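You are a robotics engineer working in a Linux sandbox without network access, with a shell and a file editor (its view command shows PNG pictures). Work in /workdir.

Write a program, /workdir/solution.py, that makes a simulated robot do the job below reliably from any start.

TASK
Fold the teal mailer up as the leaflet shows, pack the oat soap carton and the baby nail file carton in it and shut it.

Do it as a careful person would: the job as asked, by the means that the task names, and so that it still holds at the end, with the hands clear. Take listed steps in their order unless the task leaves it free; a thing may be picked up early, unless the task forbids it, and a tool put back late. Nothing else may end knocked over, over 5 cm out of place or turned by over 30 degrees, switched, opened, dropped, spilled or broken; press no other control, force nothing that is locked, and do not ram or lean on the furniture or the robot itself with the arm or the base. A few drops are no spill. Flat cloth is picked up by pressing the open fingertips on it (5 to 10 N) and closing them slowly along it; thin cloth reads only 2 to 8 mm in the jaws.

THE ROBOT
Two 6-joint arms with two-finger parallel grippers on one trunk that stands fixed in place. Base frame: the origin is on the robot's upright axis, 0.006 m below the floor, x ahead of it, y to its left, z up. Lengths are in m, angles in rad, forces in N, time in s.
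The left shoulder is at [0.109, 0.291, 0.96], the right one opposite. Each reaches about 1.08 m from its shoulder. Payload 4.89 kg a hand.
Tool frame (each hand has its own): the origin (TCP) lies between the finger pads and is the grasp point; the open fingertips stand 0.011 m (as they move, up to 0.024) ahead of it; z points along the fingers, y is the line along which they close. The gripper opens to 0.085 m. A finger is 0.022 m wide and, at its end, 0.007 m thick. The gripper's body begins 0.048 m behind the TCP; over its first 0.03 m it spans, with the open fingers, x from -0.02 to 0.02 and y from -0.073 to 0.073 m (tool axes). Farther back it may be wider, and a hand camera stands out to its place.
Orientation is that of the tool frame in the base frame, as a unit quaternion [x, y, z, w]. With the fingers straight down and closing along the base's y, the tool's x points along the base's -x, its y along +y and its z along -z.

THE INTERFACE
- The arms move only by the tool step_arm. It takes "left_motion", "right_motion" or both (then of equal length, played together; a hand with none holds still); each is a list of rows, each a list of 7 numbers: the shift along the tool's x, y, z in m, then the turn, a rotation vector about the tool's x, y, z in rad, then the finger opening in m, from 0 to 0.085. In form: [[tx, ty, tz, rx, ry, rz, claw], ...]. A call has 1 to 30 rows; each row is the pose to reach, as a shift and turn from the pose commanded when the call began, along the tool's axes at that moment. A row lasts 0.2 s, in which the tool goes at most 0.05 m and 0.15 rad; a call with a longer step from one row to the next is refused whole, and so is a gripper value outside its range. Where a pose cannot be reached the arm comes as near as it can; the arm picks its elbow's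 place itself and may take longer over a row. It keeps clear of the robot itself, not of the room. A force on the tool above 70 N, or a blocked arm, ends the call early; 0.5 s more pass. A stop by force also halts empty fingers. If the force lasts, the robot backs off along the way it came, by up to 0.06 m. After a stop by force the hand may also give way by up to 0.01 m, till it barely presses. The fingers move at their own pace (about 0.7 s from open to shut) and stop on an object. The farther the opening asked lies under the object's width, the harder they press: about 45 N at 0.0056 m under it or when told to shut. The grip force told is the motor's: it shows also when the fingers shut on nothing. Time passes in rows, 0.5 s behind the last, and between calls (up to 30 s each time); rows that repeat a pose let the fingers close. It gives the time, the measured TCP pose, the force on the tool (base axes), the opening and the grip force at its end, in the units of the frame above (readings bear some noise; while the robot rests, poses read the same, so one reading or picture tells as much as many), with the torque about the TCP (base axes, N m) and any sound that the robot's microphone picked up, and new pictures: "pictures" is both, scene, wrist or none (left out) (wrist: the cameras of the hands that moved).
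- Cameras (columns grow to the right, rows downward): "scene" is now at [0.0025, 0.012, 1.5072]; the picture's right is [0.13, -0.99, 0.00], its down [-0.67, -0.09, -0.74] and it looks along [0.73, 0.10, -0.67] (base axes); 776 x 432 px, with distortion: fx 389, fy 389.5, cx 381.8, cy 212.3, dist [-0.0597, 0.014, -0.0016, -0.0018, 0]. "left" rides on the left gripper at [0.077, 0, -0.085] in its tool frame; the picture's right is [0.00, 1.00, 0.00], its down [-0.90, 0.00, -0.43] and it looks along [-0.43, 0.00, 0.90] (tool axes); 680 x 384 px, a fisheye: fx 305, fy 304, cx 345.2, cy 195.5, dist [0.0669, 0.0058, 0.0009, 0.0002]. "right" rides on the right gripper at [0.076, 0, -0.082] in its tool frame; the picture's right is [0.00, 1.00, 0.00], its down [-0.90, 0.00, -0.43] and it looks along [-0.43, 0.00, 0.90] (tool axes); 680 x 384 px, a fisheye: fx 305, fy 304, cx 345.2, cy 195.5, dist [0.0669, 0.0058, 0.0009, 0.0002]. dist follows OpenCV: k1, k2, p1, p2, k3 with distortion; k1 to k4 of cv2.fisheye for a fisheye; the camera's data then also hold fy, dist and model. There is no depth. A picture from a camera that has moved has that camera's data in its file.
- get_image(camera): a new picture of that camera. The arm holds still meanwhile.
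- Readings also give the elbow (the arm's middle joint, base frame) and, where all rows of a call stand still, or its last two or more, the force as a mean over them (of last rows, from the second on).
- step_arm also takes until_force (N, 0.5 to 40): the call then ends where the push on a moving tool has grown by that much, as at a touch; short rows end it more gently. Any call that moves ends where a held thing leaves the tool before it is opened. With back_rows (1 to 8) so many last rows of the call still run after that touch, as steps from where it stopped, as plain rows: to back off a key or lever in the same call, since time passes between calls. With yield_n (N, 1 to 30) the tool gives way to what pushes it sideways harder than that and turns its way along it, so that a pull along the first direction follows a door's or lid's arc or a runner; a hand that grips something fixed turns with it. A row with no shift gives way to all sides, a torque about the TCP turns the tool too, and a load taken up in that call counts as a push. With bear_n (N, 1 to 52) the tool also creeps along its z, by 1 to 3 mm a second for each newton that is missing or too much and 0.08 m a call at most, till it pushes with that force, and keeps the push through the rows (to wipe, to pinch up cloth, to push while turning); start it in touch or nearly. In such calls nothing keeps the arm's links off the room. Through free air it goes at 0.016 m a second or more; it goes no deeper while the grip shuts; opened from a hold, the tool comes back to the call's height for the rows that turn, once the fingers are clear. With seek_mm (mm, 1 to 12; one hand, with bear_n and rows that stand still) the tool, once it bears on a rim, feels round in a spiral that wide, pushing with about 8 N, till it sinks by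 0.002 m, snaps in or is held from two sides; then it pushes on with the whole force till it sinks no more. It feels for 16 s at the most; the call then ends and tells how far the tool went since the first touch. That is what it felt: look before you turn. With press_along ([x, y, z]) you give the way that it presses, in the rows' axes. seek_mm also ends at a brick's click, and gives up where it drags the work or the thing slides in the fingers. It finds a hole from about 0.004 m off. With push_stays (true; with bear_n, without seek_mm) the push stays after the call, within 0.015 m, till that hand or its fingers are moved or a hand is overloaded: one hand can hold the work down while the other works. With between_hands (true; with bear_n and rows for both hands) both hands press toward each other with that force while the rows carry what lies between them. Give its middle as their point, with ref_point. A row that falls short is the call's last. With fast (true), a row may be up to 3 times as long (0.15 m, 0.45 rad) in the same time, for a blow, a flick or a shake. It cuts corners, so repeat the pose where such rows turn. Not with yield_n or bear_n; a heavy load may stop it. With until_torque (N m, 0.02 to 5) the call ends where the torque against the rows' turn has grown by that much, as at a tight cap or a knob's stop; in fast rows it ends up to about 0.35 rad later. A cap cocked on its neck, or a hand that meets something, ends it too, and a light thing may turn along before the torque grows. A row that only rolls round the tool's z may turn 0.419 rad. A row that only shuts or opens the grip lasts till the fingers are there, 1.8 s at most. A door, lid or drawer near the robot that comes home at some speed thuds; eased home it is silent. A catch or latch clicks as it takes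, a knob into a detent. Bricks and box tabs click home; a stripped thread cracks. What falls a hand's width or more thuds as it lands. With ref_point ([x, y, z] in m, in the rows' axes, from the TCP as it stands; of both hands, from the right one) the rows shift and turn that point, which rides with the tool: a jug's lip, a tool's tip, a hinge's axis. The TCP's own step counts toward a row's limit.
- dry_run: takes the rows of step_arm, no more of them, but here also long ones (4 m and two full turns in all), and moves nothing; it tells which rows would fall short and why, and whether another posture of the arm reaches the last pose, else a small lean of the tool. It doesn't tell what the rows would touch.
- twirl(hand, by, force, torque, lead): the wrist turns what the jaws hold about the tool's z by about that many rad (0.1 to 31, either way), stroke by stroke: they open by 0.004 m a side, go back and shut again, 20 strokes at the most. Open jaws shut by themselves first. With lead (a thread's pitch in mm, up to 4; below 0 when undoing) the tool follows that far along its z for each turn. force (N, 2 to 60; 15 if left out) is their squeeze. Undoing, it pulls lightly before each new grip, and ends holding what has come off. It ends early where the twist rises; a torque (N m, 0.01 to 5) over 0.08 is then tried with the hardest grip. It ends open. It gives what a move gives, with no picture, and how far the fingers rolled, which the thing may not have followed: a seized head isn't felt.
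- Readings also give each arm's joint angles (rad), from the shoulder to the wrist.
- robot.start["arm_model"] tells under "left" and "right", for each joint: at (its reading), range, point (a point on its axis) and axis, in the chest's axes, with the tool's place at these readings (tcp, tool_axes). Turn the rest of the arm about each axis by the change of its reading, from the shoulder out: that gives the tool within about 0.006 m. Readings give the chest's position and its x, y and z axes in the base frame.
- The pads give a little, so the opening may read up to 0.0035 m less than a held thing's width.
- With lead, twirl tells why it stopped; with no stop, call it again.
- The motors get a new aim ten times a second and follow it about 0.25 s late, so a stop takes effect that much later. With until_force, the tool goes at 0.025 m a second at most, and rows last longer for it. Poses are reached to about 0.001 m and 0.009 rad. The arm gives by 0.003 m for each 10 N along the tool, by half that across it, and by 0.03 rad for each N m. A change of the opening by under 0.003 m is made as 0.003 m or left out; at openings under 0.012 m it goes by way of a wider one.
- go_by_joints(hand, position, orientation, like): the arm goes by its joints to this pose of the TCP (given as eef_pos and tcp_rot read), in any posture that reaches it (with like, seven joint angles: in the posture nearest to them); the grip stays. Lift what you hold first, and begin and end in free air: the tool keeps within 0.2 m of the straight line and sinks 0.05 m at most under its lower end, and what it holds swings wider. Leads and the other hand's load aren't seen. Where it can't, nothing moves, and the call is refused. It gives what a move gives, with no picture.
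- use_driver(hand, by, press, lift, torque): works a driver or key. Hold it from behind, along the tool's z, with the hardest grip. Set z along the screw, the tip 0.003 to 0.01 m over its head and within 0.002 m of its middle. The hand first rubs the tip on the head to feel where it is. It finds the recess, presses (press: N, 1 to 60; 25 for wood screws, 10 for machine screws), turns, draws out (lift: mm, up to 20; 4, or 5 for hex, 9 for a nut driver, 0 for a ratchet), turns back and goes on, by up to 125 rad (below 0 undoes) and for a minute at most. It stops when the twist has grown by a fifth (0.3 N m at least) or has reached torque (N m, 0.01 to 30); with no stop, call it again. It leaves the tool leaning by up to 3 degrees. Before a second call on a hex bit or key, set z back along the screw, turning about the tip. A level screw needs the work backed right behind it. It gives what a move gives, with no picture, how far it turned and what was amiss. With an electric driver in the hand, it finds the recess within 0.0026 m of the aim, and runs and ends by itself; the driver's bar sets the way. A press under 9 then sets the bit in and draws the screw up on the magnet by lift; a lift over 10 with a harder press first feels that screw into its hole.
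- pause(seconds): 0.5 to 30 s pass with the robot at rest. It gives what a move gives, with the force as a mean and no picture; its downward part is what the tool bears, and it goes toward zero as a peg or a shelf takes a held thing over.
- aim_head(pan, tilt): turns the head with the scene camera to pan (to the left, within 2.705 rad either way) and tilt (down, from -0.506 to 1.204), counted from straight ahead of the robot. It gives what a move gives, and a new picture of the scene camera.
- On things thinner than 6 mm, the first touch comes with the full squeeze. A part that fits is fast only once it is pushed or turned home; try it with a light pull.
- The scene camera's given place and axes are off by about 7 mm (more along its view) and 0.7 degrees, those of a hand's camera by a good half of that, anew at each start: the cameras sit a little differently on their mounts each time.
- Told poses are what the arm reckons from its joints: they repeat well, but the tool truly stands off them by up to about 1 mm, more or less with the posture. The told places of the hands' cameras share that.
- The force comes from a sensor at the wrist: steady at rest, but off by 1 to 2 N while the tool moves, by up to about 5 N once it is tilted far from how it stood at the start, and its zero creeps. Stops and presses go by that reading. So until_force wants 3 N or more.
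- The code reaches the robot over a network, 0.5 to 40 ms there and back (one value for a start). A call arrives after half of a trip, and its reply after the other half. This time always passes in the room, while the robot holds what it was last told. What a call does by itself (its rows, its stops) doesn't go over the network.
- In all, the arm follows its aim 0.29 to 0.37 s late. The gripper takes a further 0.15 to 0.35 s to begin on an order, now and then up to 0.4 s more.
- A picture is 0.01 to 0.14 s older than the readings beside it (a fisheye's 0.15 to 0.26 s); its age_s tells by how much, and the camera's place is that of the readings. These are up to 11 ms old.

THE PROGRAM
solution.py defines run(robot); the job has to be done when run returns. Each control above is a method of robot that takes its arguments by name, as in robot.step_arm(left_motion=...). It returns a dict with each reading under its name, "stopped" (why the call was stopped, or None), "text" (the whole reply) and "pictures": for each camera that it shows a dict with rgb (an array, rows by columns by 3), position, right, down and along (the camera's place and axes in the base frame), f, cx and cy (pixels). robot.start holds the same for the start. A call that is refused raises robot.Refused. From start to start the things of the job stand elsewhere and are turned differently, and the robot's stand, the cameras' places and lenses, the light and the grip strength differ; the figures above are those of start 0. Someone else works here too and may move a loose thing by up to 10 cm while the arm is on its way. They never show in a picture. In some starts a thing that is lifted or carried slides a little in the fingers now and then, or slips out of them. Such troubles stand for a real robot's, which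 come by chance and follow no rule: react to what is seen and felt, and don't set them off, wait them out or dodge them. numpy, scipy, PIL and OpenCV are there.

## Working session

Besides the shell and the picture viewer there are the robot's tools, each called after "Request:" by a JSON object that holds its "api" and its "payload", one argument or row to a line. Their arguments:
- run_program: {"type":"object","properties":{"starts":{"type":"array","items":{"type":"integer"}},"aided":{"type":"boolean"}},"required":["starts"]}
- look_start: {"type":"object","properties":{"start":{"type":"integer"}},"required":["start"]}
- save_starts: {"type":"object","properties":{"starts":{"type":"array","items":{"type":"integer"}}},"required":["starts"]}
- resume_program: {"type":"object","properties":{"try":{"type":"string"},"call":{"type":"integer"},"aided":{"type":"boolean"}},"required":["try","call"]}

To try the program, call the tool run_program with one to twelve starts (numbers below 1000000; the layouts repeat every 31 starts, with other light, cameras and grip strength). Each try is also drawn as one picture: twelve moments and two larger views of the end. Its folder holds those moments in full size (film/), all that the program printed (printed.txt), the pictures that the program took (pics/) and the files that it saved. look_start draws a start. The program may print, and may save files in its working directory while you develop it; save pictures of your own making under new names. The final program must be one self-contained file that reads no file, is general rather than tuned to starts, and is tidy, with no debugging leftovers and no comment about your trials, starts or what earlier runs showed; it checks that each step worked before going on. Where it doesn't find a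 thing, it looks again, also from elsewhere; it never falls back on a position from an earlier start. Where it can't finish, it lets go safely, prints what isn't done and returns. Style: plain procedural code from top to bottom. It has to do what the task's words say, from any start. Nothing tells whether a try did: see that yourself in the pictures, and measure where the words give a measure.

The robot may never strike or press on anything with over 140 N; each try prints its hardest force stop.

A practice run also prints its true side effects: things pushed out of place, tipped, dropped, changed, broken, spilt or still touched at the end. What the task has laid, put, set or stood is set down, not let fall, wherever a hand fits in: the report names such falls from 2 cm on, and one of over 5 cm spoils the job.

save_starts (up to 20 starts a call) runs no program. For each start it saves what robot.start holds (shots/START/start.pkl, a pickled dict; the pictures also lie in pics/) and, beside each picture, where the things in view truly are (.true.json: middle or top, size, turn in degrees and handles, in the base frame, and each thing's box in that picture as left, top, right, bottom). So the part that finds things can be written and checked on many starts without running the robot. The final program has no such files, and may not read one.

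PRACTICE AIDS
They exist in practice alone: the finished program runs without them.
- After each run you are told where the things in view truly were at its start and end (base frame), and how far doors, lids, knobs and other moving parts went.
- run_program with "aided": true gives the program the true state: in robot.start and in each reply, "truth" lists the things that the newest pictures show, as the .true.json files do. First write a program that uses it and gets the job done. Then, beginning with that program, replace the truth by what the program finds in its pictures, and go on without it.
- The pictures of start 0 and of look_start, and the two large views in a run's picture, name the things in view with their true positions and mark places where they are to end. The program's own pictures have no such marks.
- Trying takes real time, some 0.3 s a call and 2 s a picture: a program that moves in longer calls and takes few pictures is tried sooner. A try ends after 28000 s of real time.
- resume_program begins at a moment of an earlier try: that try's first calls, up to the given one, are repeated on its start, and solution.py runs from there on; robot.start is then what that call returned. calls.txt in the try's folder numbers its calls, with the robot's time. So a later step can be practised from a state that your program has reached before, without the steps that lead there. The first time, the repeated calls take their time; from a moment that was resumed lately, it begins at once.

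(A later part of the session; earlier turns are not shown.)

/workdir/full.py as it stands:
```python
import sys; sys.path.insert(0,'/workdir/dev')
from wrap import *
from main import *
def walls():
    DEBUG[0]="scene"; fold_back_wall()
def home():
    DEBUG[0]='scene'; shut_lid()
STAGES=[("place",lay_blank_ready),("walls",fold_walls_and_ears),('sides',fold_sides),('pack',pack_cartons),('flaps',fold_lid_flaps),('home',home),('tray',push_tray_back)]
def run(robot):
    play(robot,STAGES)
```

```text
truly, at the start (base frame, m): teal mailer middle [0.695, 0.365, 0.736], turned -64.0 degrees; oat soap carton middle [0.804, -0.039, 0.748], turned 33.0 degrees; teal mailer inside top [0.698, 0.367, 0.737], turned -64.0 degrees; baby nail file carton middle [0.885, 0.013, 0.747], turned 33.0 degrees; teal mailer left inner wall middle [0.61, 0.54, 0.736], turned to -0.0 degrees (shut 90.0, open 0.0); teal mailer left front ear middle [0.567, 0.431, 0.736], turned to -0.0 degrees (shut 90.0, open 0.0); teal mailer left wall top middle [0.625, 0.509, 0.736], turned to -0.0 degrees (shut 90.0, open 0.0); teal mailer left outer wall middle [0.64, 0.478, 0.736], turned to 0.0 degrees (shut 90.0, open 0.0); teal mailer left back ear middle [0.723, 0.507, 0.736], turned to 0.0 degrees (shut 90.0, open 0.0); teal mailer front wall middle [0.616, 0.327, 0.736], turned to -0.0 degrees (shut 90.0, open 0.0); teal mailer back wall middle [0.774, 0.404, 0.736], turned to -0.0 degrees (shut 90.0, open 0.0); teal mailer left lid wing middle [0.806, 0.536, 0.736], turned to 0.0 degrees (shut 90.0, open 0.0); teal mailer right front ear middle [0.667, 0.224, 0.736], turned to -0.0 degrees (shut 90.0, open 0.0); teal mailer lid middle [0.852, 0.441, 0.736], turned to -0.0 degrees (shut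 90.0, open 0.0); teal mailer right outer wall middle [0.749, 0.253, 0.736], turned to 0.0 degrees (shut 90.0, open 0.0); gift tray middle [0.844, -0.013, 0.739], turned 33.0 degrees
truly, at the end (base frame, m): teal mailer middle [0.68, 0.261, 0.736], turned -89.0 degrees; teal mailer right wall top middle [0.681, 0.171, 0.799], turned to 83.2 degrees (shut 90.0, open 0.0); teal mailer left wall top middle [0.679, 0.351, 0.799], turned to 93.1 degrees (shut 90.0, open 0.0); teal mailer right outer wall middle [0.681, 0.168, 0.767], turned to 89.6 degrees (shut 90.0, open 0.0); teal mailer left outer wall middle [0.679, 0.355, 0.767], turned to 89.6 degrees (shut 90.0, open 0.0); teal mailer right lid wing middle [0.682, 0.178, 0.773], turned to 87.9 degrees (shut 90.0, open 0.0); teal mailer right inner wall middle [0.681, 0.174, 0.769], turned to 97.1 degrees (shut 90.0, open 0.0); teal mailer left inner wall middle [0.679, 0.348, 0.767], turned to 86.2 degrees (shut 90.0, open 0.0); teal mailer lid middle [0.68, 0.261, 0.796], turned to 91.2 degrees (shut 90.0, open 0.0); teal mailer front wall middle [0.623, 0.26, 0.767], turned to 89.3 degrees (shut 90.0, open 0.0); gift tray middle [0.844, -0.013, 0.739], turned 33.0 degrees
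truly, parts that move: teal mailer left inner wall turns from 90 (shut) to 0 (open) degrees: -0 at the start, -0 to 140.9 on the way, 86.2 at the end; teal mailer left front ear turns from 90 (shut) to 0 (open) degrees: -0 at the start, -0 to 143.1 on the way, 89.5 at the end; teal mailer left wall top turns from 90 (shut) to 0 (open) degrees: -0 at the start, -0.3 to 95.1 on the way, 93.1 at the end; teal mailer left outer wall turns from 90 (shut) to 0 (open) degrees: 0 at the start, 0 to 90.5 on the way, 89.6 at the end; teal mailer left back ear turns from 90 (shut) to 0 (open) degrees: 0 at the start, 0 to 142.4 on the way, 89.5 at the end; teal mailer front wall turns from 90 (shut) to 0 (open) degrees: -0 at the start, -0 to 130.8 on the way, 89.3 at the end; teal mailer back wall turns from 90 (shut) to 0 (open) degrees: -0 at the start, -0 to 125.8 on the way, 91.1 at the end; teal mailer left lid wing turns from 90 (shut) to 0 (open) degrees: 0 at the start, 0 to 94 on the way, 89 at the end
The mailer is folded, packed and shut.

start 330: the program ran to its end; ended at 666 s after 357 calls; force stops 0; side effects: none; picture: runs/085_start330/film.png
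truly, at the start (base frame, m): teal mailer middle [0.671, 0.029, 0.734], turned -117.0 degrees; oat soap carton middle [0.669, -0.31, 0.746], turned -96.0 degrees; teal mailer inside top [0.675, 0.027, 0.735], turned -117.0 degrees; baby nail file carton middle [0.659, -0.402, 0.745], turned -96.0 degrees; teal mailer left front ear middle [0.646, 0.17, 0.734], turned to -0.0 degrees (shut 90.0, open 0.0); teal mailer left outer wall middle [0.728, 0.14, 0.734], turned to 0.0 degrees (shut 90.0, open 0.0); teal mailer front wall middle [0.593, 0.068, 0.734], turned to -0.0 degrees (shut 90.0, open 0.0); teal mailer left wall top middle [0.744, 0.171, 0.734], turned to -0.0 degrees (shut 90.0, open 0.0); teal mailer left inner wall middle [0.759, 0.202, 0.734], turned to -0.0 degrees (shut 90.0, open 0.0); teal mailer left back ear middle [0.801, 0.092, 0.734], turned to 0.0 degrees (shut 90.0, open 0.0); gift tray middle [0.664, -0.356, 0.738], turned -96.0 degrees; teal mailer back wall middle [0.75, -0.011, 0.734], turned to -0.0 degrees (shut 90.0, open 0.0); teal mailer right front ear middle [0.542, -0.035, 0.734], turned to -0.0 degrees (shut 90.0, open 0.0); teal mailer right outer wall middle [0.615, -0.083, 0.734], turned to 0.0 degrees (shut 90.0, open 0.0); teal mailer right inner wall middle [0.583, -0.144, 0.734], turned to -0.0 degrees (shut 90.0, open 0.0); teal mailer left lid wing middle [0.875, 0.043, 0.734], turned to 0.0 degrees (shut 90.0, open 0.0)
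truly, at the end (base frame, m): teal mailer middle [0.676, 0.037, 0.734], turned -110.0 degrees; teal mailer right wall top middle [0.645, -0.048, 0.797], turned to 82.9 degrees (shut 90.0, open 0.0); teal mailer left wall top middle [0.707, 0.122, 0.797], turned to 93.0 degrees (shut 90.0, open 0.0); teal mailer right outer wall middle [0.643, -0.051, 0.766], turned to 89.7 degrees (shut 90.0, open 0.0); teal mailer left outer wall middle [0.708, 0.125, 0.766], turned to 89.6 degrees (shut 90.0, open 0.0); teal mailer right lid wing middle [0.648, -0.041, 0.771], turned to 87.9 degrees (shut 90.0, open 0.0); teal mailer right inner wall middle [0.646, -0.045, 0.767], turned to 97.4 degrees (shut 90.0, open 0.0); teal mailer left inner wall middle [0.705, 0.118, 0.765], turned to 86.4 degrees (shut 90.0, open 0.0); teal mailer lid middle [0.676, 0.037, 0.795], turned to 91.3 degrees (shut 90.0, open 0.0); teal mailer front wall middle [0.622, 0.057, 0.765], turned to 89.3 degrees (shut 90.0, open 0.0); gift tray middle [0.664, -0.356, 0.738], turned -96.0 degrees
truly, parts that move: teal mailer left front ear turns from 90 (shut) to 0 (open) degrees: -0 at the start, -0 to 146.2 on the way, 89.5 at the end; teal mailer left outer wall turns from 90 (shut) to 0 (open) degrees: 0 at the start, 0 to 90.5 on the way, 89.6 at the end; teal mailer front wall turns from 90 (shut) to 0 (open) degrees: -0 at the start, -0 to 128.7 on the way, 89.3 at the end; teal mailer left wall top turns from 90 (shut) to 0 (open) degrees: -0 at the start, -0.3 to 95.1 on the way, 93 at the end; teal mailer left inner wall turns from 90 (shut) to 0 (open) degrees: -0 at the start, -0 to 138.5 on the way, 86.4 at the end; teal mailer left back ear turns from 90 (shut) to 0 (open) degrees: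 0 at the start, 0 to 144.1 on the way, 89.5 at the end; teal mailer back wall turns from 90 (shut) to 0 (open) degrees: -0 at the start, -0 to 133.2 on the way, 91.1 at the end; teal mailer right front ear turns from 90 (shut) to 0 (open) degrees: -0 at the start, -0 to 142 on the way, 89.5 at the end
The mailer is folded, packed and shut.

start 334: the program ran to its end; ended at 655 s after 359 calls; force stops 0; side effects: none; picture: runs/085_start334/film.png
truly, at the start (base frame, m): teal mailer middle [0.665, 0.049, 0.735], turned -56.0 degrees; oat soap carton middle [0.664, -0.276, 0.747], turned -36.0 degrees; teal mailer inside top [0.668, 0.051, 0.736], turned -56.0 degrees; baby nail file carton middle [0.74, -0.332, 0.746], turned -36.0 degrees; gift tray middle [0.702, -0.304, 0.738], turned -36.0 degrees; teal mailer left back ear middle [0.673, 0.193, 0.735], turned to 0.0 degrees (shut 90.0, open 0.0); teal mailer left lid wing middle [0.752, 0.233, 0.735], turned to 0.0 degrees (shut 90.0, open 0.0); teal mailer left wall top middle [0.576, 0.182, 0.735], turned to -0.0 degrees (shut 90.0, open 0.0); teal mailer left outer wall middle [0.595, 0.153, 0.735], turned to -0.0 degrees (shut 90.0, open 0.0); teal mailer left inner wall middle [0.557, 0.21, 0.735], turned to -0.0 degrees (shut 90.0, open 0.0); teal mailer back wall middle [0.738, 0.098, 0.735], turned to -0.0 degrees (shut 90.0, open 0.0); teal mailer lid middle [0.81, 0.146, 0.735], turned to -0.0 degrees (shut 90.0, open 0.0); teal mailer right front ear middle [0.657, -0.095, 0.735], turned to -0.0 degrees (shut 90.0, open 0.0); teal mailer left front ear middle [0.529, 0.096, 0.735], turned to -0.0 degrees (shut 90.0, open 0.0); teal mailer right inner wall middle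 [0.773, -0.113, 0.735], turned to -0.0 degrees (shut 90.0, open 0.0); teal mailer tuck flap middle [0.879, 0.192, 0.735], turned to -0.0 degrees (shut 90.0, open 0.0)
truly, at the end (base frame, m): teal mailer middle [0.66, 0.102, 0.735], turned -98.0 degrees; teal mailer right wall top middle [0.647, 0.013, 0.798], turned to 82.7 degrees (shut 90.0, open 0.0); teal mailer left wall top middle [0.673, 0.192, 0.797], turned to 93.4 degrees (shut 90.0, open 0.0); teal mailer right outer wall middle [0.647, 0.01, 0.766], turned to 89.7 degrees (shut 90.0, open 0.0); teal mailer left outer wall middle [0.674, 0.195, 0.766], turned to 89.6 degrees (shut 90.0, open 0.0); teal mailer right lid wing middle [0.649, 0.02, 0.772], turned to 87.9 degrees (shut 90.0, open 0.0); teal mailer right inner wall middle [0.648, 0.016, 0.767], turned to 97.7 degrees (shut 90.0, open 0.0); teal mailer left inner wall middle [0.673, 0.188, 0.766], turned to 86.0 degrees (shut 90.0, open 0.0); teal mailer lid middle [0.661, 0.102, 0.795], turned to 91.3 degrees (shut 90.0, open 0.0); teal mailer front wall middle [0.604, 0.111, 0.766], turned to 89.3 degrees (shut 90.0, open 0.0); gift tray middle [0.702, -0.304, 0.738], turned -36.0 degrees
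truly, parts that move: teal mailer left back ear turns from 90 (shut) to 0 (open) degrees: 0 at the start, 0 to 144.4 on the way, 89.5 at the end; teal mailer left lid wing turns from 90 (shut) to 0 (open) degrees: 0 at the start, 0 to 94.3 on the way, 89 at the end; teal mailer left wall top turns from 90 (shut) to 0 (open) degrees: -0 at the start, -2.4 to 94.8 on the way, 93.4 at the end; teal mailer left outer wall turns from 90 (shut) to 0 (open) degrees: -0 at the start, -0 to 90.5 on the way, 89.6 at the end; teal mailer left inner wall turns from 90 (shut) to 0 (open) degrees: -0 at the start, -0 to 138.5 on the way, 86 at the end; teal mailer back wall turns from 90 (shut) to 0 (open) degrees: -0 at the start, -0 to 133.1 on the way, 91.1 at the end; teal mailer lid turns from 90 (shut) to 0 (open) degrees: -0 at the start, -68.9 to 91.3 on the way, 91.3 at the end; teal mailer right front ear turns from 90 (shut) to 0 (open) degrees: -0 at the start, -0 to 143.4 on the way, 89.5 at the end
The mailer is folded, packed and shut.
```

View /workdir/runs/085_start322/film.png

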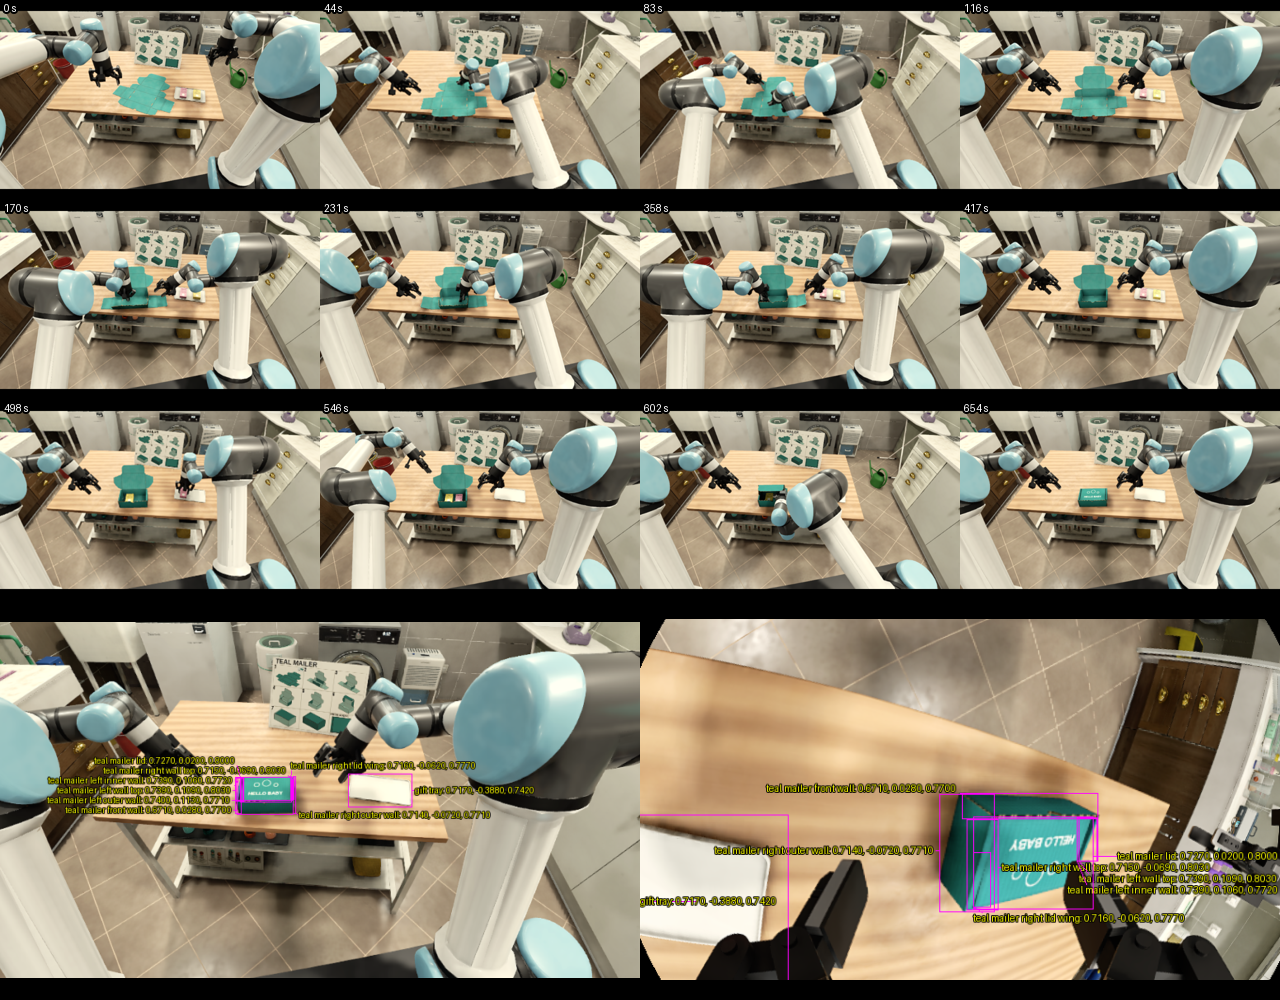

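```bash
cd /workdir; for d in runs/085_*; do echo $d; cat $d/printed.txt; done; cat src/60_fold.py
```

```text
runs/085_start301
The mailer is folded, packed and shut.
runs/085_start304
The mailer is folded, packed and shut.
runs/085_start307
The mailer is folded, packed and shut.
runs/085_start310
The mailer is folded, packed and shut.
runs/085_start313
The mailer is folded, packed and shut.
runs/085_start316
The mailer is folded, packed and shut.
runs/085_start319
The mailer is folded, packed and shut.
runs/085_start322
The mailer is folded, packed and shut.
runs/085_start325
The mailer is folded, packed and shut.
runs/085_start328
The mailer is folded, packed and shut.
runs/085_start330
The mailer is folded, packed and shut.
runs/085_start334
The mailer is folded, packed and shut.
# ---------------------------------------------------------------- folding the walls

def hold_floor(hand):
    """Holds the floor down from this hand's side, clear of the other side's wall."""
    s = SIDE[hand]
    hold_down(hand, [s * 40, 0, 0], turn('y', s * 17) * pointing(-UP, [s, 0, 0]))


def pad_under(s, hinge, a, r, lean, gap=44):
    """The outer pad's end under a flap on this side, which stands at the angle a, r from a point on its hinge."""
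    point = np.add(hinge, [r * cosd(a) + 1.5 * sind(a), 0, 1.5 + r * sind(a) - 1.5 * cosd(a)]) * [s, 1, 1]
    return pose(point, turn('y', s * lean) * DOWN, gap, (0, -s * gap / 2, 0))


def set_flap_ajar(s, hinge, length, name):
    """Lifts a flat flap by the pad's friction on its cut edge till it stays ajar. Gives its hinge at the height felt."""
    hand, pivot = HAND[s], np.array(hinge)
    for push in (11, 11, 14, 17, None):
        if known[name] > 9:
            return pivot
        if not push:
            raise Trouble(f'the {name} flap could not be lifted')
        tcp, tool, gap = pad_under(s, hinge, 0, length + 8, 8)
        travel({hand: [(tcp + z * UP, tool, gap) for z in (40, 9)]})
        idle, r = force(hand), length - 3.5
        touch_down(hand, (tcp - 10 * UP, tool, gap))
        pivot = hinge + (where(hand, (0, -s * gap / 2, 0)) - 1.5) * UP
        for angles in ((0,), (0,), (0, .7, 1.4, 2.2, 3, 4.5, 6.5, 9), (12, 15, 18, 21), (25, 29, 33), (39, 45, 52)):
            move(hand, *[pad_under(s, pivot, a, r - a / 25, 8 + a / 4) for a in angles], step=42 if any(angles) else 3)
            felt = (force(hand) - idle) @ [s * cosd(angles[-1]), 0, sind(angles[-1])]
            r -= np.clip((push - felt) / 3, -3, 3.5)
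            if not any(angles):
                pivot[2] += np.clip(((force(hand) - idle)[2] - 3) / 3.3, -1.2, 1.2)
            elif felt < 2:
                break
        move(hand, *[arm.aim[hand]] * 10, pad_under(s, pivot, angles[-1], length + 15, 20))
        travel({hand: [pad_under(s, pivot, 35, length + 45, 30)]})
        known[name] = 18 if felt >= 2 else 1
        track([hand, 'scene'], name)


def get_under_flap(s, hinge, length):
    travel({HAND[s]: [pad_under(s, hinge, 30, length + 40, 45), pad_under(s, hinge, 10, length + 17, 45)]})
    move(HAND[s], *[pad_under(s, hinge, a, length + 15, 45) for a in (7, 5, 4, 3)],
         pad_under(s, hinge, 4, length - 14, 45), step=12)


def fold_back_wall():
    """Swings the lid, and the back wall with it, over by the left wing, so far that the wall's crease stays."""
    w, d, h = known['wide'], known['deep'], known['high']
    wing, along = 53, 52

    def carry(wall, lid, gap=0, depth=22):
        spot = [11.6 - w - depth * cosd(wing), along, depth * sind(wing)]
        point = [0, d, 1.5] + turn('x', wall).apply([0, h, 0]) + turn('x', lid).apply(spot)
        return pose(point, turn('x', lid) * turn('y', wing - 90) * DOWN, gap)

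    def swing(*stages, wait):
        way = [angles for leg in zip(stages, stages[1:]) for angles in np.linspace(*leg, 12)]
        if move_hands({LEFT: [carry(*angles) for angles in way]}, wait=wait):
            way = way[np.argmin([np.linalg.norm(carry(*angles)[0] - measured(LEFT)[0]) for angles in way]):]
            known.update(back=way[0][0], lid=way[0][1] - way[0][0])
            bear_down(RIGHT, 36)
            track(CAMERAS, 'back', 'lid')
            move(LEFT, *[carry(*angles) for angles in way], step=3, wait=wait)
        known.update(back=way[-1][0], lid=way[-1][1] - way[-1][0])

    # The blank turns away from the hand that lifts the wing unless it is held in line with that hand's push.
    hinge, holder = [w - 11.6, d + h + 66.5, 0], turn('z', 35) * turn('x', 30) * DOWN
    y = next((y for y in range(170, 0, -10) if spare_reach(RIGHT, pose([45, y, 110], holder)) > 20), 0)
    hold_down(RIGHT, [45, y, 0], holder)
    track([LEFT, 'scene'])
    pivot = set_flap_ajar(-1, hinge, 54.8, 'left wing')
    lift_off(RIGHT)
    hold_down(RIGHT, [0, -15, 0], holder, (45, 18))
    track([LEFT, 'scene'])
    hinge[1] = pivot[1] = d + h + along
    get_under_flap(-1, pivot, 54.8)
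    move(LEFT, *[pad_under(-1, hinge, a, r, 45) for a, r in ((20, 39), (35, 35), (45, 22))],
         *[pad_under(-1, hinge, wing, 22, 90 - wing, gap) for gap in (44, 36, 28, 20, 12)], carry(0, 0), step=12, wait=4)
    if not 1 < measured(LEFT)[2] < 6:
        raise Trouble('the left wing could not be pinched')
    known['left wing'] = wing
    track(CAMERAS)
    along = where(LEFT)[1] - d - h
    # Bending both creases at once would pry the jaws apart, so first the wall's is broken and then the lid's.
    swing((0, 0), (82, 72), wait=5)
    for _ in range(3):
        track(CAMERAS, 'back', 'lid')
        swing((80, 60), (35, 0), (66, -4), wait=2)
        track(CAMERAS, 'back', 'lid')
        swing((66, -4), (112, 41), (135, 63), wait=17)
        pried_apart = measured(LEFT)[2] > 5.5
        swing((135, 63), (80, 50), wait=2)
        if not pried_apart:
            break
    travel({LEFT: [*[carry(80, 50, 50, depth) for depth in (26, 26, 85)], rest_pose(LEFT)]})
    withdraw(RIGHT)
    known.update({'back': 66, 'lid': -30, 'left wing': 27})
    track(CAMERAS, 'back', 'lid', 'left wing')
    if known['back'] < 54:
        raise Trouble('the back crease did not stay folded')


def fold_front_wall():
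    """Pushes the front wall up and over, from under the table's edge, while the left hand holds the floor."""
    d, h = known['deep'], known['high']

    def under(a, r):
        point = [65, -d - r * cosd(a) - 1.5 * sind(a), 1.5 + r * sind(a) - 1.5 * cosd(a)]
        return pose(point, turn('x', 45) * DOWN, 0, (-11, 0, 0))

    travel({RIGHT: [under(35, h + 70), under(-8, h + 30), under(-14, h - 4)]})
    move(RIGHT, under(0, h - 6), under(12, h - 10), *[under(a, h - 15) for a in np.linspace(24, 134, 16)], wait=20)
    travel({RIGHT: [under(a, h - 13) for a in range(120, 50, -15)] + [under(50, h + 50), rest_pose(RIGHT)]})
    known['front'] = 74
    track(CAMERAS, 'front')


def fold_ear(s, wall):
    """Bends an ear of the front or back wall far inward, so that it springs back to about square."""
    hand, end, tool = HAND[s], 1 if wall == 'back' else -1, turn('y', s * 45) * DOWN
    w, d, raised = known['wide'], known['deep'], turn('x', end * known[wall])

    def against(a, clear=0):
        normal = raised.apply([s * sind(a), 0, -cosd(a)])
        point = [s * (w - 3.3), end * d, 1.5] + raised.apply([s * 40 * cosd(a), end * 32, 40 * sind(a)])
        spot = np.clip(3 * tool.inv().apply(normal), -1, 1) * [-11, -7, 0]
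        return pose(point + (1.5 + clear) * normal, tool, 0, spot)

    tcp, *rest = against(0, 10)
    travel({hand: [(tcp + turn('z', known['yaw']).apply(by), *rest) for by in ([s * 40, 0, 60], [s * 40, 0, 10], [0, 0, 0])]})
    move(hand, *[against(a) for a in np.linspace(0, 145, 16)], wait=20)
    travel({hand: [against(a) for a in np.linspace(145, 70, 6)] + [pose([s * (w + 70), 0, 75], tool, 60)]})
    known[f'{hand} {wall} ear'] = 82
    track(CAMERAS, wall, f'{hand} {wall} ear')


def fold_until(hinge, least, fold, *arguments):
    for _ in range(3):
        fold(*arguments)
        if known[hinge] > least:
            return
    raise Trouble(f'the {hinge} crease did not stay folded')


def fold_walls_and_ears():
    fold_back_wall()
    hold_down(LEFT, [-45, 18, 0], DOWN)
    track([RIGHT, 'scene'])
    fold_until('front', 45, fold_front_wall)
    for wall in ('front', 'back'):
        fold_until(f'right {wall} ear', 60, fold_ear, 1, wall)
    withdraw(LEFT, RIGHT)
    hold_floor(RIGHT)
    track([LEFT, 'scene'])
    for wall in ('front', 'back'):
        fold_until(f'left {wall} ear', 60, fold_ear, -1, wall)


def raise_side(s):
    """Creases the outer side wall by standing it up together with the flap that hangs on it."""
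    hand, w, h = HAND[s], known['wide'], known['high']
    pivot = set_flap_ajar(s, [w + h + 3.7, 0, 0], h + 1.5, f'{hand} inner')
    get_under_flap(s, pivot, h + 1.5)
    stages = np.linspace((6, h + 52, 45), (92, h + 40, 10), 12)
    move(hand, *[pad_under(s, [w, 0, 0], *stage) for stage in stages], wait=12)
    travel({hand: [pad_under(s, [w, 0, 0], *stage) for stage in (
        (75, h + 44, 15), (55, h + 48, 25), (55, h + 105, 25), (40, h + 110, 25))]})
    known.update({f'{hand} outer': 36, f'{hand} inner': 20})
    track([hand, 'scene'], f'{hand} outer', f'{hand} inner')


def square_walls(push):
    """Presses on the right ears and draws them together, which stands the front and back wall upright."""
    tool, x, h = pointing(-UP, [1, 0, 0]), known['wide'] + 2.2, known['high']
    tool = lean_for_reach(RIGHT, [x, 0, h + 30], tool, 'y') * tool

    def ridge(gap):
        return np.sqrt((h + 3) ** 2 - (52 - gap / 2) ** 2)

    lift_off(RIGHT)
    travel({RIGHT: [shifted(RIGHT, 45 * UP), pose([x, 0, h + 30], tool, 84), pose([x, 0, h + 13], tool, 84)]})
    idle = force(RIGHT)
    touch_down(RIGHT, pose([x, 0, h - 12], tool, 84))
    y, z = 0, where(RIGHT)[2] - push / 3.3 - ridge(84)
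    for gap in range(78, 29, -6):
        move(RIGHT, shifted(RIGHT, 0 * UP, gap), pose([x, y, z + ridge(gap)], tool, gap), wait=2)
        felt = force(RIGHT) - idle
        y, z = y + np.clip(felt[1] / 8, -1, 1), z + np.clip((felt[2] - push) / 5, -1.5, 1.5)


def on_inner(outer, inner, r):
    """The spot (|X|, Z) on an inner wall, r from its hinge; the outer and the inner wall stand at these angles to the table."""
    length = known['high'] + 6.5
    return np.array([known['wide'] + length * cosd(outer) + r * cosd(inner) + 1.5 * sind(inner),
                     1.5 + length * sind(outer) + r * sind(inner) - 1.5 * cosd(inner)])


def upper_pad(s, spot, lean, gap):
    return pose([s * spot[0], ROLL_AT, spot[1]], turn('y', s * lean) * DOWN, gap, (0, s * gap / 2, 0))


def roll_inner_wall(s, stages):
    """One finger rolls the inner wall over the ears while the other backs the outer wall. Tells if it went freely."""
    hand, idle = HAND[s], force(HAND[s])[2]
    for inner, r, below in stages:
        spot = on_inner(90, inner, r)
        across = spot - [known['wide'] + 2.7, known['high'] - below]
        move(hand, upper_pad(s, spot, np.degrees(np.arctan2(across[1], -across[0])), np.hypot(*across)), step=5, wait=1)
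        if force(hand)[2] - idle > 14:
            return False
    return True


def roll_side(s):
    """Rolls a side until its double wall stands between the pads. The first side needs the walls held upright."""
    hand = HAND[s]
    over = [(135, 46, 7), (150, 44, 13), (165, 42, 20), (180, 40, 21), (190, 39, 22)]
    down = [(200, 39, 23), (210, 38, 25), (220, 38, 27), (230, 38, 29), (240, 38, 30), (250, 38, 30)]
    for attempt in range(3):
        if not known['locked']:
            square_walls(11 + 3 * attempt)
        if not attempt:
            travel({hand: [upper_pad(s, on_inner(8, a, r), 46, 14) for a, r in ((45, 115), (20, 85), (24, 48))]})
            move(hand, *[upper_pad(s, on_inner(a, a + 28, 48), 54, min(60, 1.5 * a)) for a in range(16, 89, 8)], step=15)
        if roll_inner_wall(s, down if attempt else over + down):
            break
        roll_inner_wall(s, down[2::-2] + over[-1:])
    else:
        raise Trouble(f'the {hand} inner wall jammed')
    tool = lean_for_reach(hand, [s * known['wide'], ROLL_AT, 32], DOWN, 'x') * DOWN
    move(hand, pose([s * (known['wide'] - 3.5), ROLL_AT, 32], tool, 9), wait=4)
    move(hand, pose([s * (known['wide'] - 4.3), ROLL_AT, 32], tool, 15), wait=2)


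def seat_side(s, hardest):
    """The pads keep the tabs over their slots while the palm presses the ridge down. Tells whether they clicked."""
    hand, x, top = HAND[s], s * (known['wide'] - 3.5), known['high'] - 41

    def astride(depth, gap):
        return pose([x, ROLL_AT + 4, top - depth], turn('x', 38) * DOWN, gap)

    arm.heard, gap = '', 8.5
    move(hand, astride(-6, 15), *[astride(0, 15)] * 2, *[astride(0, gap)] * 4, step=10)
    x = where(hand)[0]
    for depth in range(12, 50, 4):
        push = np.linalg.norm(force(hand))
        if push > hardest:
            break
        if push > 40 and gap < 10:
            # The jaws bind on the wall as it widens. They open to the outside, as the inner pad still guides the tabs.
            x, gap = x + s * 1.5, 12
        stopped = move_hands({hand: [astride(depth + 7 * (push > 62), gap)]}, step=6, wait=3 * int(push > 40))
        if stopped or push > 62 or arm.heard.count('click') > 1:
            break
    move_hands({hand: [astride(0, gap)]}, wait=1)
    return 'click' in arm.heard


def fold_side(s):
    hand = HAND[s]
    fold_until(f'{hand} outer', 18, raise_side, s)
    roll_side(s)
    if not any(seat_side(s, hardest) for hardest in (57, 57, 70, 70, 70)):
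        raise Trouble(f'the {hand} tabs did not click')
    lift_off(HAND[-s])
    move(hand, *[shifted(hand, 0 * UP, 30)] * 3, shifted(hand, [0, -36, 70], 30))
    withdraw(LEFT, RIGHT)
    known['locked'] += [f'{hand} {part}' for part in ('outer', 'top', 'inner', 'front ear', 'back ear')]
    known.update(dict.fromkeys(known['locked'], 90), front=88, back=88)
    track(CAMERAS, 'lid', 'left wing')


def fold_sides():
    fold_side(-1)
    hold_floor(LEFT)
    track([RIGHT, 'scene'])
    known['tray touched'] = tray_clearance(finger_room()[:3]) < 10
    fold_side(1)
```

```bash
cd /workdir && cat lg.py | head -50; cat dev/wrap.py; cat res.sh; ls runs/084_start*/ | head -20; ls -d runs/084*
```

```text
import sys,re,glob
# lg.py RUNGLOB [from-stage] : short log (keeps first and last line of a run of calls from the same source line); -s = stages, tracks and trouble only
short='-s' in sys.argv; A=[a for a in sys.argv[1:] if a!='-s']
for f in sorted((glob.glob(f'/workdir/runs/{A[0]}/log.txt') or glob.glob(f'/workdir/runs/{A[0]}*/log.txt'))):
    L=open(f).read().split('\n'); print('#',f.split('/')[-2])
    if len(A)>1: L=L[next((i for i,l in enumerate(L) if re.match('(== )?'+A[1]+r'\b',l)),len(L)):]
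    if len(A)>2: L=L[:next((i for i,l in enumerate(L) if re.match('(== )?'+A[2]+r'\b',l)),len(L))]
    k=[(re.findall(r'^\d+ (\w+:\d+)',l) or [i])[0] for i,l in enumerate(L)]; out=[]
    for i,l in enumerate(L):
        if short:
            if re.match(r'\d+ \w+:\d+|\d+ see',l) and not re.search('of reach|crack|thud|blocked',l) or re.fullmatch(r'\d+ TRACK [\d.]+ M\[[^]]*\] ?',l) or l.startswith('FIND') and 'None' not in l: continue
        elif 0<i<len(L)-1 and k[i-1]==k[i]==k[i+1] and not re.search('STOP|heard',l): continue
        out.append(re.sub(r'(\d)\.(?=[] ])',r'\1',l)[:200])
    print('\n'.join(out[:110]))
"""dev wrapper: logs every call against the truth, stores views, checkpoints between stages"""
import sys,pickle,re,time,os,traceback; sys.path.insert(0,'/workdir/dev')
import numpy as np, cv2, main as m
from main import arm, known
np.set_printoptions(precision=1,suppress=True,linewidth=200)
def log(*a):
    with open('log.txt','a') as f: print(re.sub(r'\[ +','[',re.sub(' +',' ',' '.join(map(str,a)))),file=f)
def key(n):
    n=n.replace('teal mailer ','').replace('wall top','top').replace(' wall','').replace('lid wing','wing').replace(' flap','')
    return n
def ab(k): return ''.join(w[0] for w in k.split()) if ' ' in k else k
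class Proxy:
    def __init__(s,robot): s.r=robot; s.start=robot.start; s.Refused=robot.Refused; s.n=0; s.T={}; s.seen={}; s.note(robot.start); s.lastM=None
    def note(s,r):
        s.new=[t for t in (r.get('truth') or []) if isinstance(t,dict)]
        s.T.update({t['name']:t for t in s.new})
    def changes(s):
        o=[]
        for t in s.new:
            if 'now' in t and abs(t['now']-s.seen.get(t['name'],0))>=2: s.seen[t['name']]=t['now']; o.append(f"{ab(key(t['name']))}={t['now']:.0f}")
            if t['name']=='teal mailer' and 'x' in known:
                e=np.r_[m.to_mailer(np.array(t['centre'])*1000)-[0,0,1.5],(t['yaw']-known['yaw']+180)%360-180,t['tilt']]
                if s.lastM is None or abs(e-s.lastM).max()>.7: s.lastM=e; o.append(f'M{e}')
            if 'carton' in t['name'] or 'tray' in t['name']:
                e=np.r_[np.array(t['centre'])*1000,t['yaw'],t.get('tilt',0)]; old=s.seen.setdefault(t['name'],e)
                if abs(e-old).max()>2.5 and 'x' in known: s.seen[t['name']]=e; o.append(f"{t['name'].split()[-2]}{np.r_[m.to_mailer(e[:3]),(e[3]-known['yaw']+90)%180-90,e[4]]}")
        return ' '.join(o)
    def step_arm(s,**k):
        hands=[h for h in ('left','right') if h+'_motion' in k]
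        r=s.r.step_arm(**k,**({'pictures':DEBUG[0]} if DEBUG[0] else {})); s.n+=1; s.note(r); arm.now=r
        f=sys._getframe(1)
        while f.f_code.co_name in ('move','move_hands','travel','touch_down'): f=f.f_back
        ex=[re.sub(r'; the commanded.*|approached as far as the arm can','',l)[:170] for l in r['text'].split('\n') if (l.split(':')[0] not in r or l.startswith('stopped') or 'hear' in l or 'out of reach' in l) and 'as much as was asked' not in l and not l.startswith('pic')]
        log(s.n,f"{f.f_code.co_name}:{f.f_lineno}",*[f"{h[0]}{m.where(h)} F{m.force(h)} g{r[h+'_finger_gap']*1000:.1f}/{r[h+'_finger_force']}" for h in hands if 'x' in known],*[f"H{np.linalg.norm(m.force(h)):.0f}" for h in ('left','right') if h not in hands and 'x' in known and np.linalg.norm(m.force(h))>20],'STOP' if r['stopped'] else '',*ex,s.changes())
        return r
    def get_image(s,camera):
        r=s.r.get_image(camera=camera); s.n+=1; s.note(r); p=r['pictures'][camera]
        pickle.dump(dict(camera=camera,pic=dict(p,rgb=cv2.imencode('.png',p['rgb'])[1]),now={k:v for k,v in arm.now.items() if k!='pictures'},truth=s.new,known=dict(known),model=arm.model),open(f'v{s.n:03d}.pkl','wb'))
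        c=s.changes()
        if c: log(s.n,'see',c)
        return r
    def __getattr__(s,name):
        def f(**k): s.n+=1; log(s.n,name,k if name!='dry_run' else ''); return getattr(s.r,name)(**k)
        return f
DEBUG=[None]; CHEAT=[False]
def play(robot,stages,resume=None):
    px=Proxy(robot); t0=time.time()
    if resume:
        px.n,k,arm.aim,arm.model,st=pickle.load(open(f'/workdir/runs/{resume[0]}/s{resume[1]:03d}.pkl','rb')); known.clear(); known.update({'packed':[],**k}); known.setdefault('locked',[h for h in m.HINGES[4:] if 'wing' not in h]*int(known['right top']>45)); known.update(dict.fromkeys(known['locked'],90)); arm.robot=px; px.start=st; arm.now={**st,**robot.start}
    else: m.begin(px)
    if hasattr(m,'track') and not hasattr(m,'track0'):
        m.track0=m.track
        def track(*a,**k):
            px=arm.robot; px.T={n:t for n,t in px.T.items() if 'now' not in t}; q=m.track0(*a,**k); px.lastM=None; T={key(n):t['now'] for n,t in px.T.items() if 'now' in t}; px.new=[t for t in px.T.values() if t['name']=='teal mailer']
            log(px.n,'TRACK','%.2f'%np.divide(*m.agreement(q,known)[::-1]),px.changes(),*[f"{ab(h)} {known[h]:.0f}/{T.get(h,np.nan):.0f}" for h in m.HINGES if h not in known['locked'] and abs(known[h]-T.get(h,known[h]))>4])
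            if CHEAT[0]:
                known.update({h:T[h] for h in m.HINGES if h in T and known[h]}); t=px.T['teal mailer']; known.update(x=t['centre'][0]*1000,y=t['centre'][1]*1000) if abs(px.lastM[:2]).max()>1.5 else 0
            return q
        m.track=track
        fc,sb=m.find_carton,m.slid_by
        def find(v,n):
            c=fc(v,n); t=arm.robot.T.get(n)
            log('FIND',v['camera'],n[:4],c and m.foot_of(c)[:2],c and 'w%.1f'%c['wide'],c and t and np.r_[c['x']-t['centre'][0]*1000,c['y']-t['centre'][1]*1000,(c['yaw']-t['yaw']+90)%180-90,c['wide']-t['size'][0]*1000,c['long']-t['size'][1]*1000]); return c
        def slid(*a): r=sb(*a); log('SLID',r); return r
        m.find_carton,m.slid_by=find,slid
    for name,f in stages:
        pickle.dump((px.n,dict(known),arm.aim,arm.model,{k:v for k,v in {**px.start,**arm.now}.items() if k!='pictures'}),open(f's{px.n:03d}.pkl','wb'))
        log(f'== {name} @{px.n} t={arm.now["time_s"]:.0f} real={time.time()-t0:.0f}')
        try: f()
        except Exception as e:
            log('FAILED',name,repr(e) if isinstance(e,m.Trouble) else traceback.format_exc()[-900:]); m.take_views('scene','left','right'); return
    pickle.dump((px.n,dict(known),arm.aim,arm.model,{k:v for k,v in {**px.start,**arm.now}.items() if k!='pictures'}),open(f's{px.n:03d}.pkl','wb'))
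    log(f'== END @{px.n} t={arm.now["time_s"]:.0f} real={time.time()-t0:.0f}')
# res.sh RUN CALL stage [stage..] : dev solution that resumes there
r=$1; c=$2; shift; shift
sed "s/play(robot,STAGES)/play(robot,[s for s in STAGES if s[0] in '$*'],('$r',$c))/" full.py > solution.py
runs/084_start1001/:
calls.txt
film
film.png
log.txt
pics
printed.txt
s000.pkl
s023.pkl
s120.pkl
s251.pkl
s318.pkl
s343.pkl
s374.pkl
solution.py
v002.pkl
v004.pkl
v005.pkl
v011.pkl
v013.pkl
runs/084_start1001
runs/084_start1002
runs/084_start1003
runs/084_start1004
runs/084_start1005
runs/084_start1006
runs/084_start1007
runs/084_start1009
runs/084_start227
runs/084_start247
```

```bash
cd /workdir && cat src/40_motion.py
```

```text
# ---------------------------------------------------------------- moving the hands

def pointing(z, x):
    """The tool's orientation with its fingers along z and its camera toward x."""
    z = unit(z)
    x = unit(x - z * np.dot(x, z))
    return Rotation.from_matrix(np.c_[x, np.cross(z, x), z])


DOWN = pointing(-UP, [0, -1, 0])


def finger_end(gap):
    """How far the finger ends stand ahead of the TCP."""
    return 24 - .935 * (57.2 - np.sqrt(57.2 ** 2 - (gap / 2 - 5.1) ** 2))


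def measured(hand):
    return (1000 * np.array(arm.now[f'{hand}_eef_pos']), Rotation.from_quat(arm.now[f'{hand}_tcp_rot']),
            float(np.clip(1000 * arm.now[f'{hand}_finger_gap'], 0, 85)))


def shoulder(hand):
    return 1000 * (np.array(arm.now['chest position']) + arm.model[hand]['point'][0])


def wrist_points(hand, tcp, tool):
    """Where the three joints of the wrist are for this pose of the tool, from the hand inward."""
    along = tool.apply(UP)
    outer = tcp - 242 * along
    x, y, _ = outer - shoulder(hand)
    heading = np.arctan2(y, x) - SIDE[hand] * np.arcsin(min(1, 127 / np.hypot(x, y)))
    across = np.array([-np.sin(heading), np.cos(heading), 0])
    middle = outer - 100 * unit(np.cross(along, across))
    return outer, middle, middle - SIDE[hand] * 127 * across


def spare_reach(hand, target):
    """How much farther the arm could stretch at this pose."""
    return 817 - np.linalg.norm(wrist_points(hand, *target[:2])[2] - shoulder(hand))


def pose(point, tool, gap=0, at=(0, 0, 0), state=known):
    """The target that puts a spot on the hand (at, from between the finger ends) on a point of the mailer's frame."""
    tool = turn('z', state['yaw']) * tool
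    return to_room(point, state) - tool.apply(at + UP * finger_end(gap)), tool, gap


def lean_for_reach(hand, point, tool, axis):
    """The least lean, outward (axis y) or to the front (axis x), with which the hand gets to a point."""
    leans = [turn(axis, angle * (SIDE[hand] if axis == 'y' else 1)) for angle in range(0, 25, 4)]
    return next((lean for lean in leans if spare_reach(hand, pose(point, lean * tool)) > 10), leans[-1])


def shifted(hand, by, gap=None):
    tcp, tool, old_gap = arm.aim[hand]
    return tcp + turn('z', known['yaw']).apply(by), tool, old_gap if gap is None else gap


def where(hand, at=(0, 0, 0)):
    tcp, tool, gap = measured(hand)
    return to_mailer(tcp + tool.apply(at + UP * finger_end(gap)))


def force(hand):
    return turn('z', -known['yaw']).apply(arm.now.get(f'{hand}_mean force', arm.now[f'{hand}_force']))


def between(a, b, share):
    """A target on the way from a to b; the finger ends go straight."""
    tool = a[1] * Rotation.from_rotvec((a[1].inv() * b[1]).as_rotvec() * share)
    start, end = (target[0] + target[1].apply(24 * UP) for target in (a, b))
    return start + (end - start) * share - tool.apply(24 * UP), tool, b[2]


def rows_through(stops, step):
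    """Cuts the way through the stops, each {hand: target}, into rows of at most step."""
    rows, last = [], arm.aim
    for stop in stops:
        count = max(max(np.linalg.norm(target[0] - last[hand][0]) / step, (last[hand][1].inv() * target[1]).magnitude() / .14)
                    for hand, target in stop.items())
        rows += [{hand: between(last[hand], target, share) for hand, target in stop.items()}
                 for share in np.linspace(0, 1, int(count) + 2)[1:]]
        last = stop
    return rows


def move_hands(paths, step=42, wait=0, carrying=False, **options):
    """Takes the hands through their lists of targets, then rests for wait rows. Gives why it stopped, or None."""
    stops = [{hand: path[min(i, len(path) - 1)] for hand, path in paths.items()}
             for i in range(max(map(len, paths.values())) + wait)]
    left_over = []
    while left_over.count(len(stops)) < 5:
        left_over.append(len(stops))
        stops = rows_through(stops, step)
        motions = {f'{hand}_motion': [] for hand in paths}
        for row in stops[:30]:
            for hand, (tcp, tool, gap) in row.items():
                back = arm.aim[hand][1].inv()
                motions[f'{hand}_motion'].append(
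                    np.r_[back.apply(tcp - arm.aim[hand][0]) / 1000, (back * tool).as_rotvec(), gap / 1000].tolist())
        arm.now = arm.robot.step_arm(**motions, **options)
        text, stopped = arm.now['text'], arm.now['stopped']
        arm.heard += ' '.join(re.findall('heard:.*', text))
        row = re.search(r'stopped in row (\d+)', text) or re.search(r'out of reach[^(]*?(\d+) \(', text)
        done = min(int(row[1]) if row else 30, len(stops))
        for hand, target in stops[done - 1].items():
            strayed = stopped or 'bear_n' in options or f'{hand} hand out of reach' in text
            arm.aim[hand] = (*measured(hand)[:2], target[2]) if strayed else target
        # Card that merely springs off a finger is told as a held thing leaving it.
        if stopped and (carrying or 'left the tool' not in text):
            return text
        stops = stops[max(0, done - 2) if stopped else done:]
        if not stops:
            return None
    return arm.now['text']


def move(hand, *targets, **options):
    stopped = move_hands({hand: targets}, **options)
    if stopped and 'until_force' not in options and not options.get('carrying'):
        raise Trouble(f'the {hand} hand was stopped on its way')
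    return stopped


def travel(paths):
    """Moves through free air, lets the hands come to rest and takes up any drift of their aim."""
    for _ in range(2):
        if move_hands(paths, wait=2):
            raise Trouble('a hand was stopped on its way')
        astray = [hand for hand in paths if np.linalg.norm(measured(hand)[0] - paths[hand][-1][0]) > 2.5]
        for hand in paths:
            arm.aim[hand] = (*between(arm.aim[hand], measured(hand), 1 if hand in astray else .4)[:2], arm.aim[hand][2])
        paths = {hand: paths[hand][-1:] for hand in astray}
        if not paths:
            return


def touch_down(hand, target):
    if not move(hand, target, step=5, until_force=4):
        raise Trouble('the fingers felt nothing under them')


def bear_down(hand, push=46):
    arm.aim[hand] = (*measured(hand)[:2], 0)
    down = arm.aim[hand][1].inv().apply(-UP).tolist()
    move(hand, arm.aim[hand], wait=7, bear_n=push, push_stays=True, press_along=down)
    if force(hand)[2] < push / 2:
        raise Trouble(f'the {hand} hand does not bear on the mailer')


def hold_down(hand, spot, tool, heights=(110, 18)):
    """Presses the mailer on the table and keeps pressing. The fingers are shut, as open ones would fold under the push."""
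    travel({hand: [pose(spot + z * UP, tool) for z in heights]})
    touch_down(hand, pose(spot - 8 * UP, tool))
    bear_down(hand)


def rest_pose(hand, aside=200):
    """Beside the mailer, with all of it in the hand camera's view."""
    return pose([SIDE[hand] * aside, -.4 * aside, 180], turn('z', SIDE[hand] * 15) * turn('y', SIDE[hand] * 30) * DOWN, 84)


def lift_off(hand):
    """A hand that has pressed on something aims deeper than it stands; a short lift puts that right."""
    travel({hand: [shifted(hand, UP * (45 - min(25, where(hand)[2])))]})


def withdraw(*hands):
    """Lifts the hands straight off their work and takes them to their rest poses."""
    for hand in hands:
        if where(hand)[2] < 100:
            lift_off(hand)
    travel({hand: [shifted(hand, UP * max(0, 120 - where(hand)[2])), rest_pose(hand)] for hand in hands})


def take_views(*cameras):
    return [make_view(camera, arm.robot.get_image(camera=camera)['pictures'][camera]) for camera in cameras]


def track(cameras, *hinges, guesses=({},)):
    """Measures anew where the mailer lies and how its hinges stand, starting from the best of the guesses.

    The named hinges may have moved far. Gives the views."""
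    views = take_views(*cameras)
    loose = {hinge: 6 for hinge in HINGES if known[hinge] and hinge not in known['locked']}
    for step, halvings, slack in ((4, 2, .1), (16, 4, .16)):
        if step > 4:
            views += take_views(*[camera for camera in CAMERAS if camera not in cameras])
            guesses = [dict(x=known['x'] + x, y=known['y'] + y, yaw=known['yaw'] + yaw)
                       for x in range(-105, 106, 35) for y in range(-105, 106, 35) for yaw in (-25, 0, 25)]
        known.update(max(guesses, key=lambda guess: score(views, **guess)))
        search(views, dict(dict.fromkeys(hinges, 12), x=step, y=step, yaw=step / 2), halvings)
        refine(views, dict(loose, **dict.fromkeys(hinges, 15), x=10, y=10, yaw=5))
        if covers(views, slack):
            return views
    raise Trouble('the mailer does not look as it should')
```

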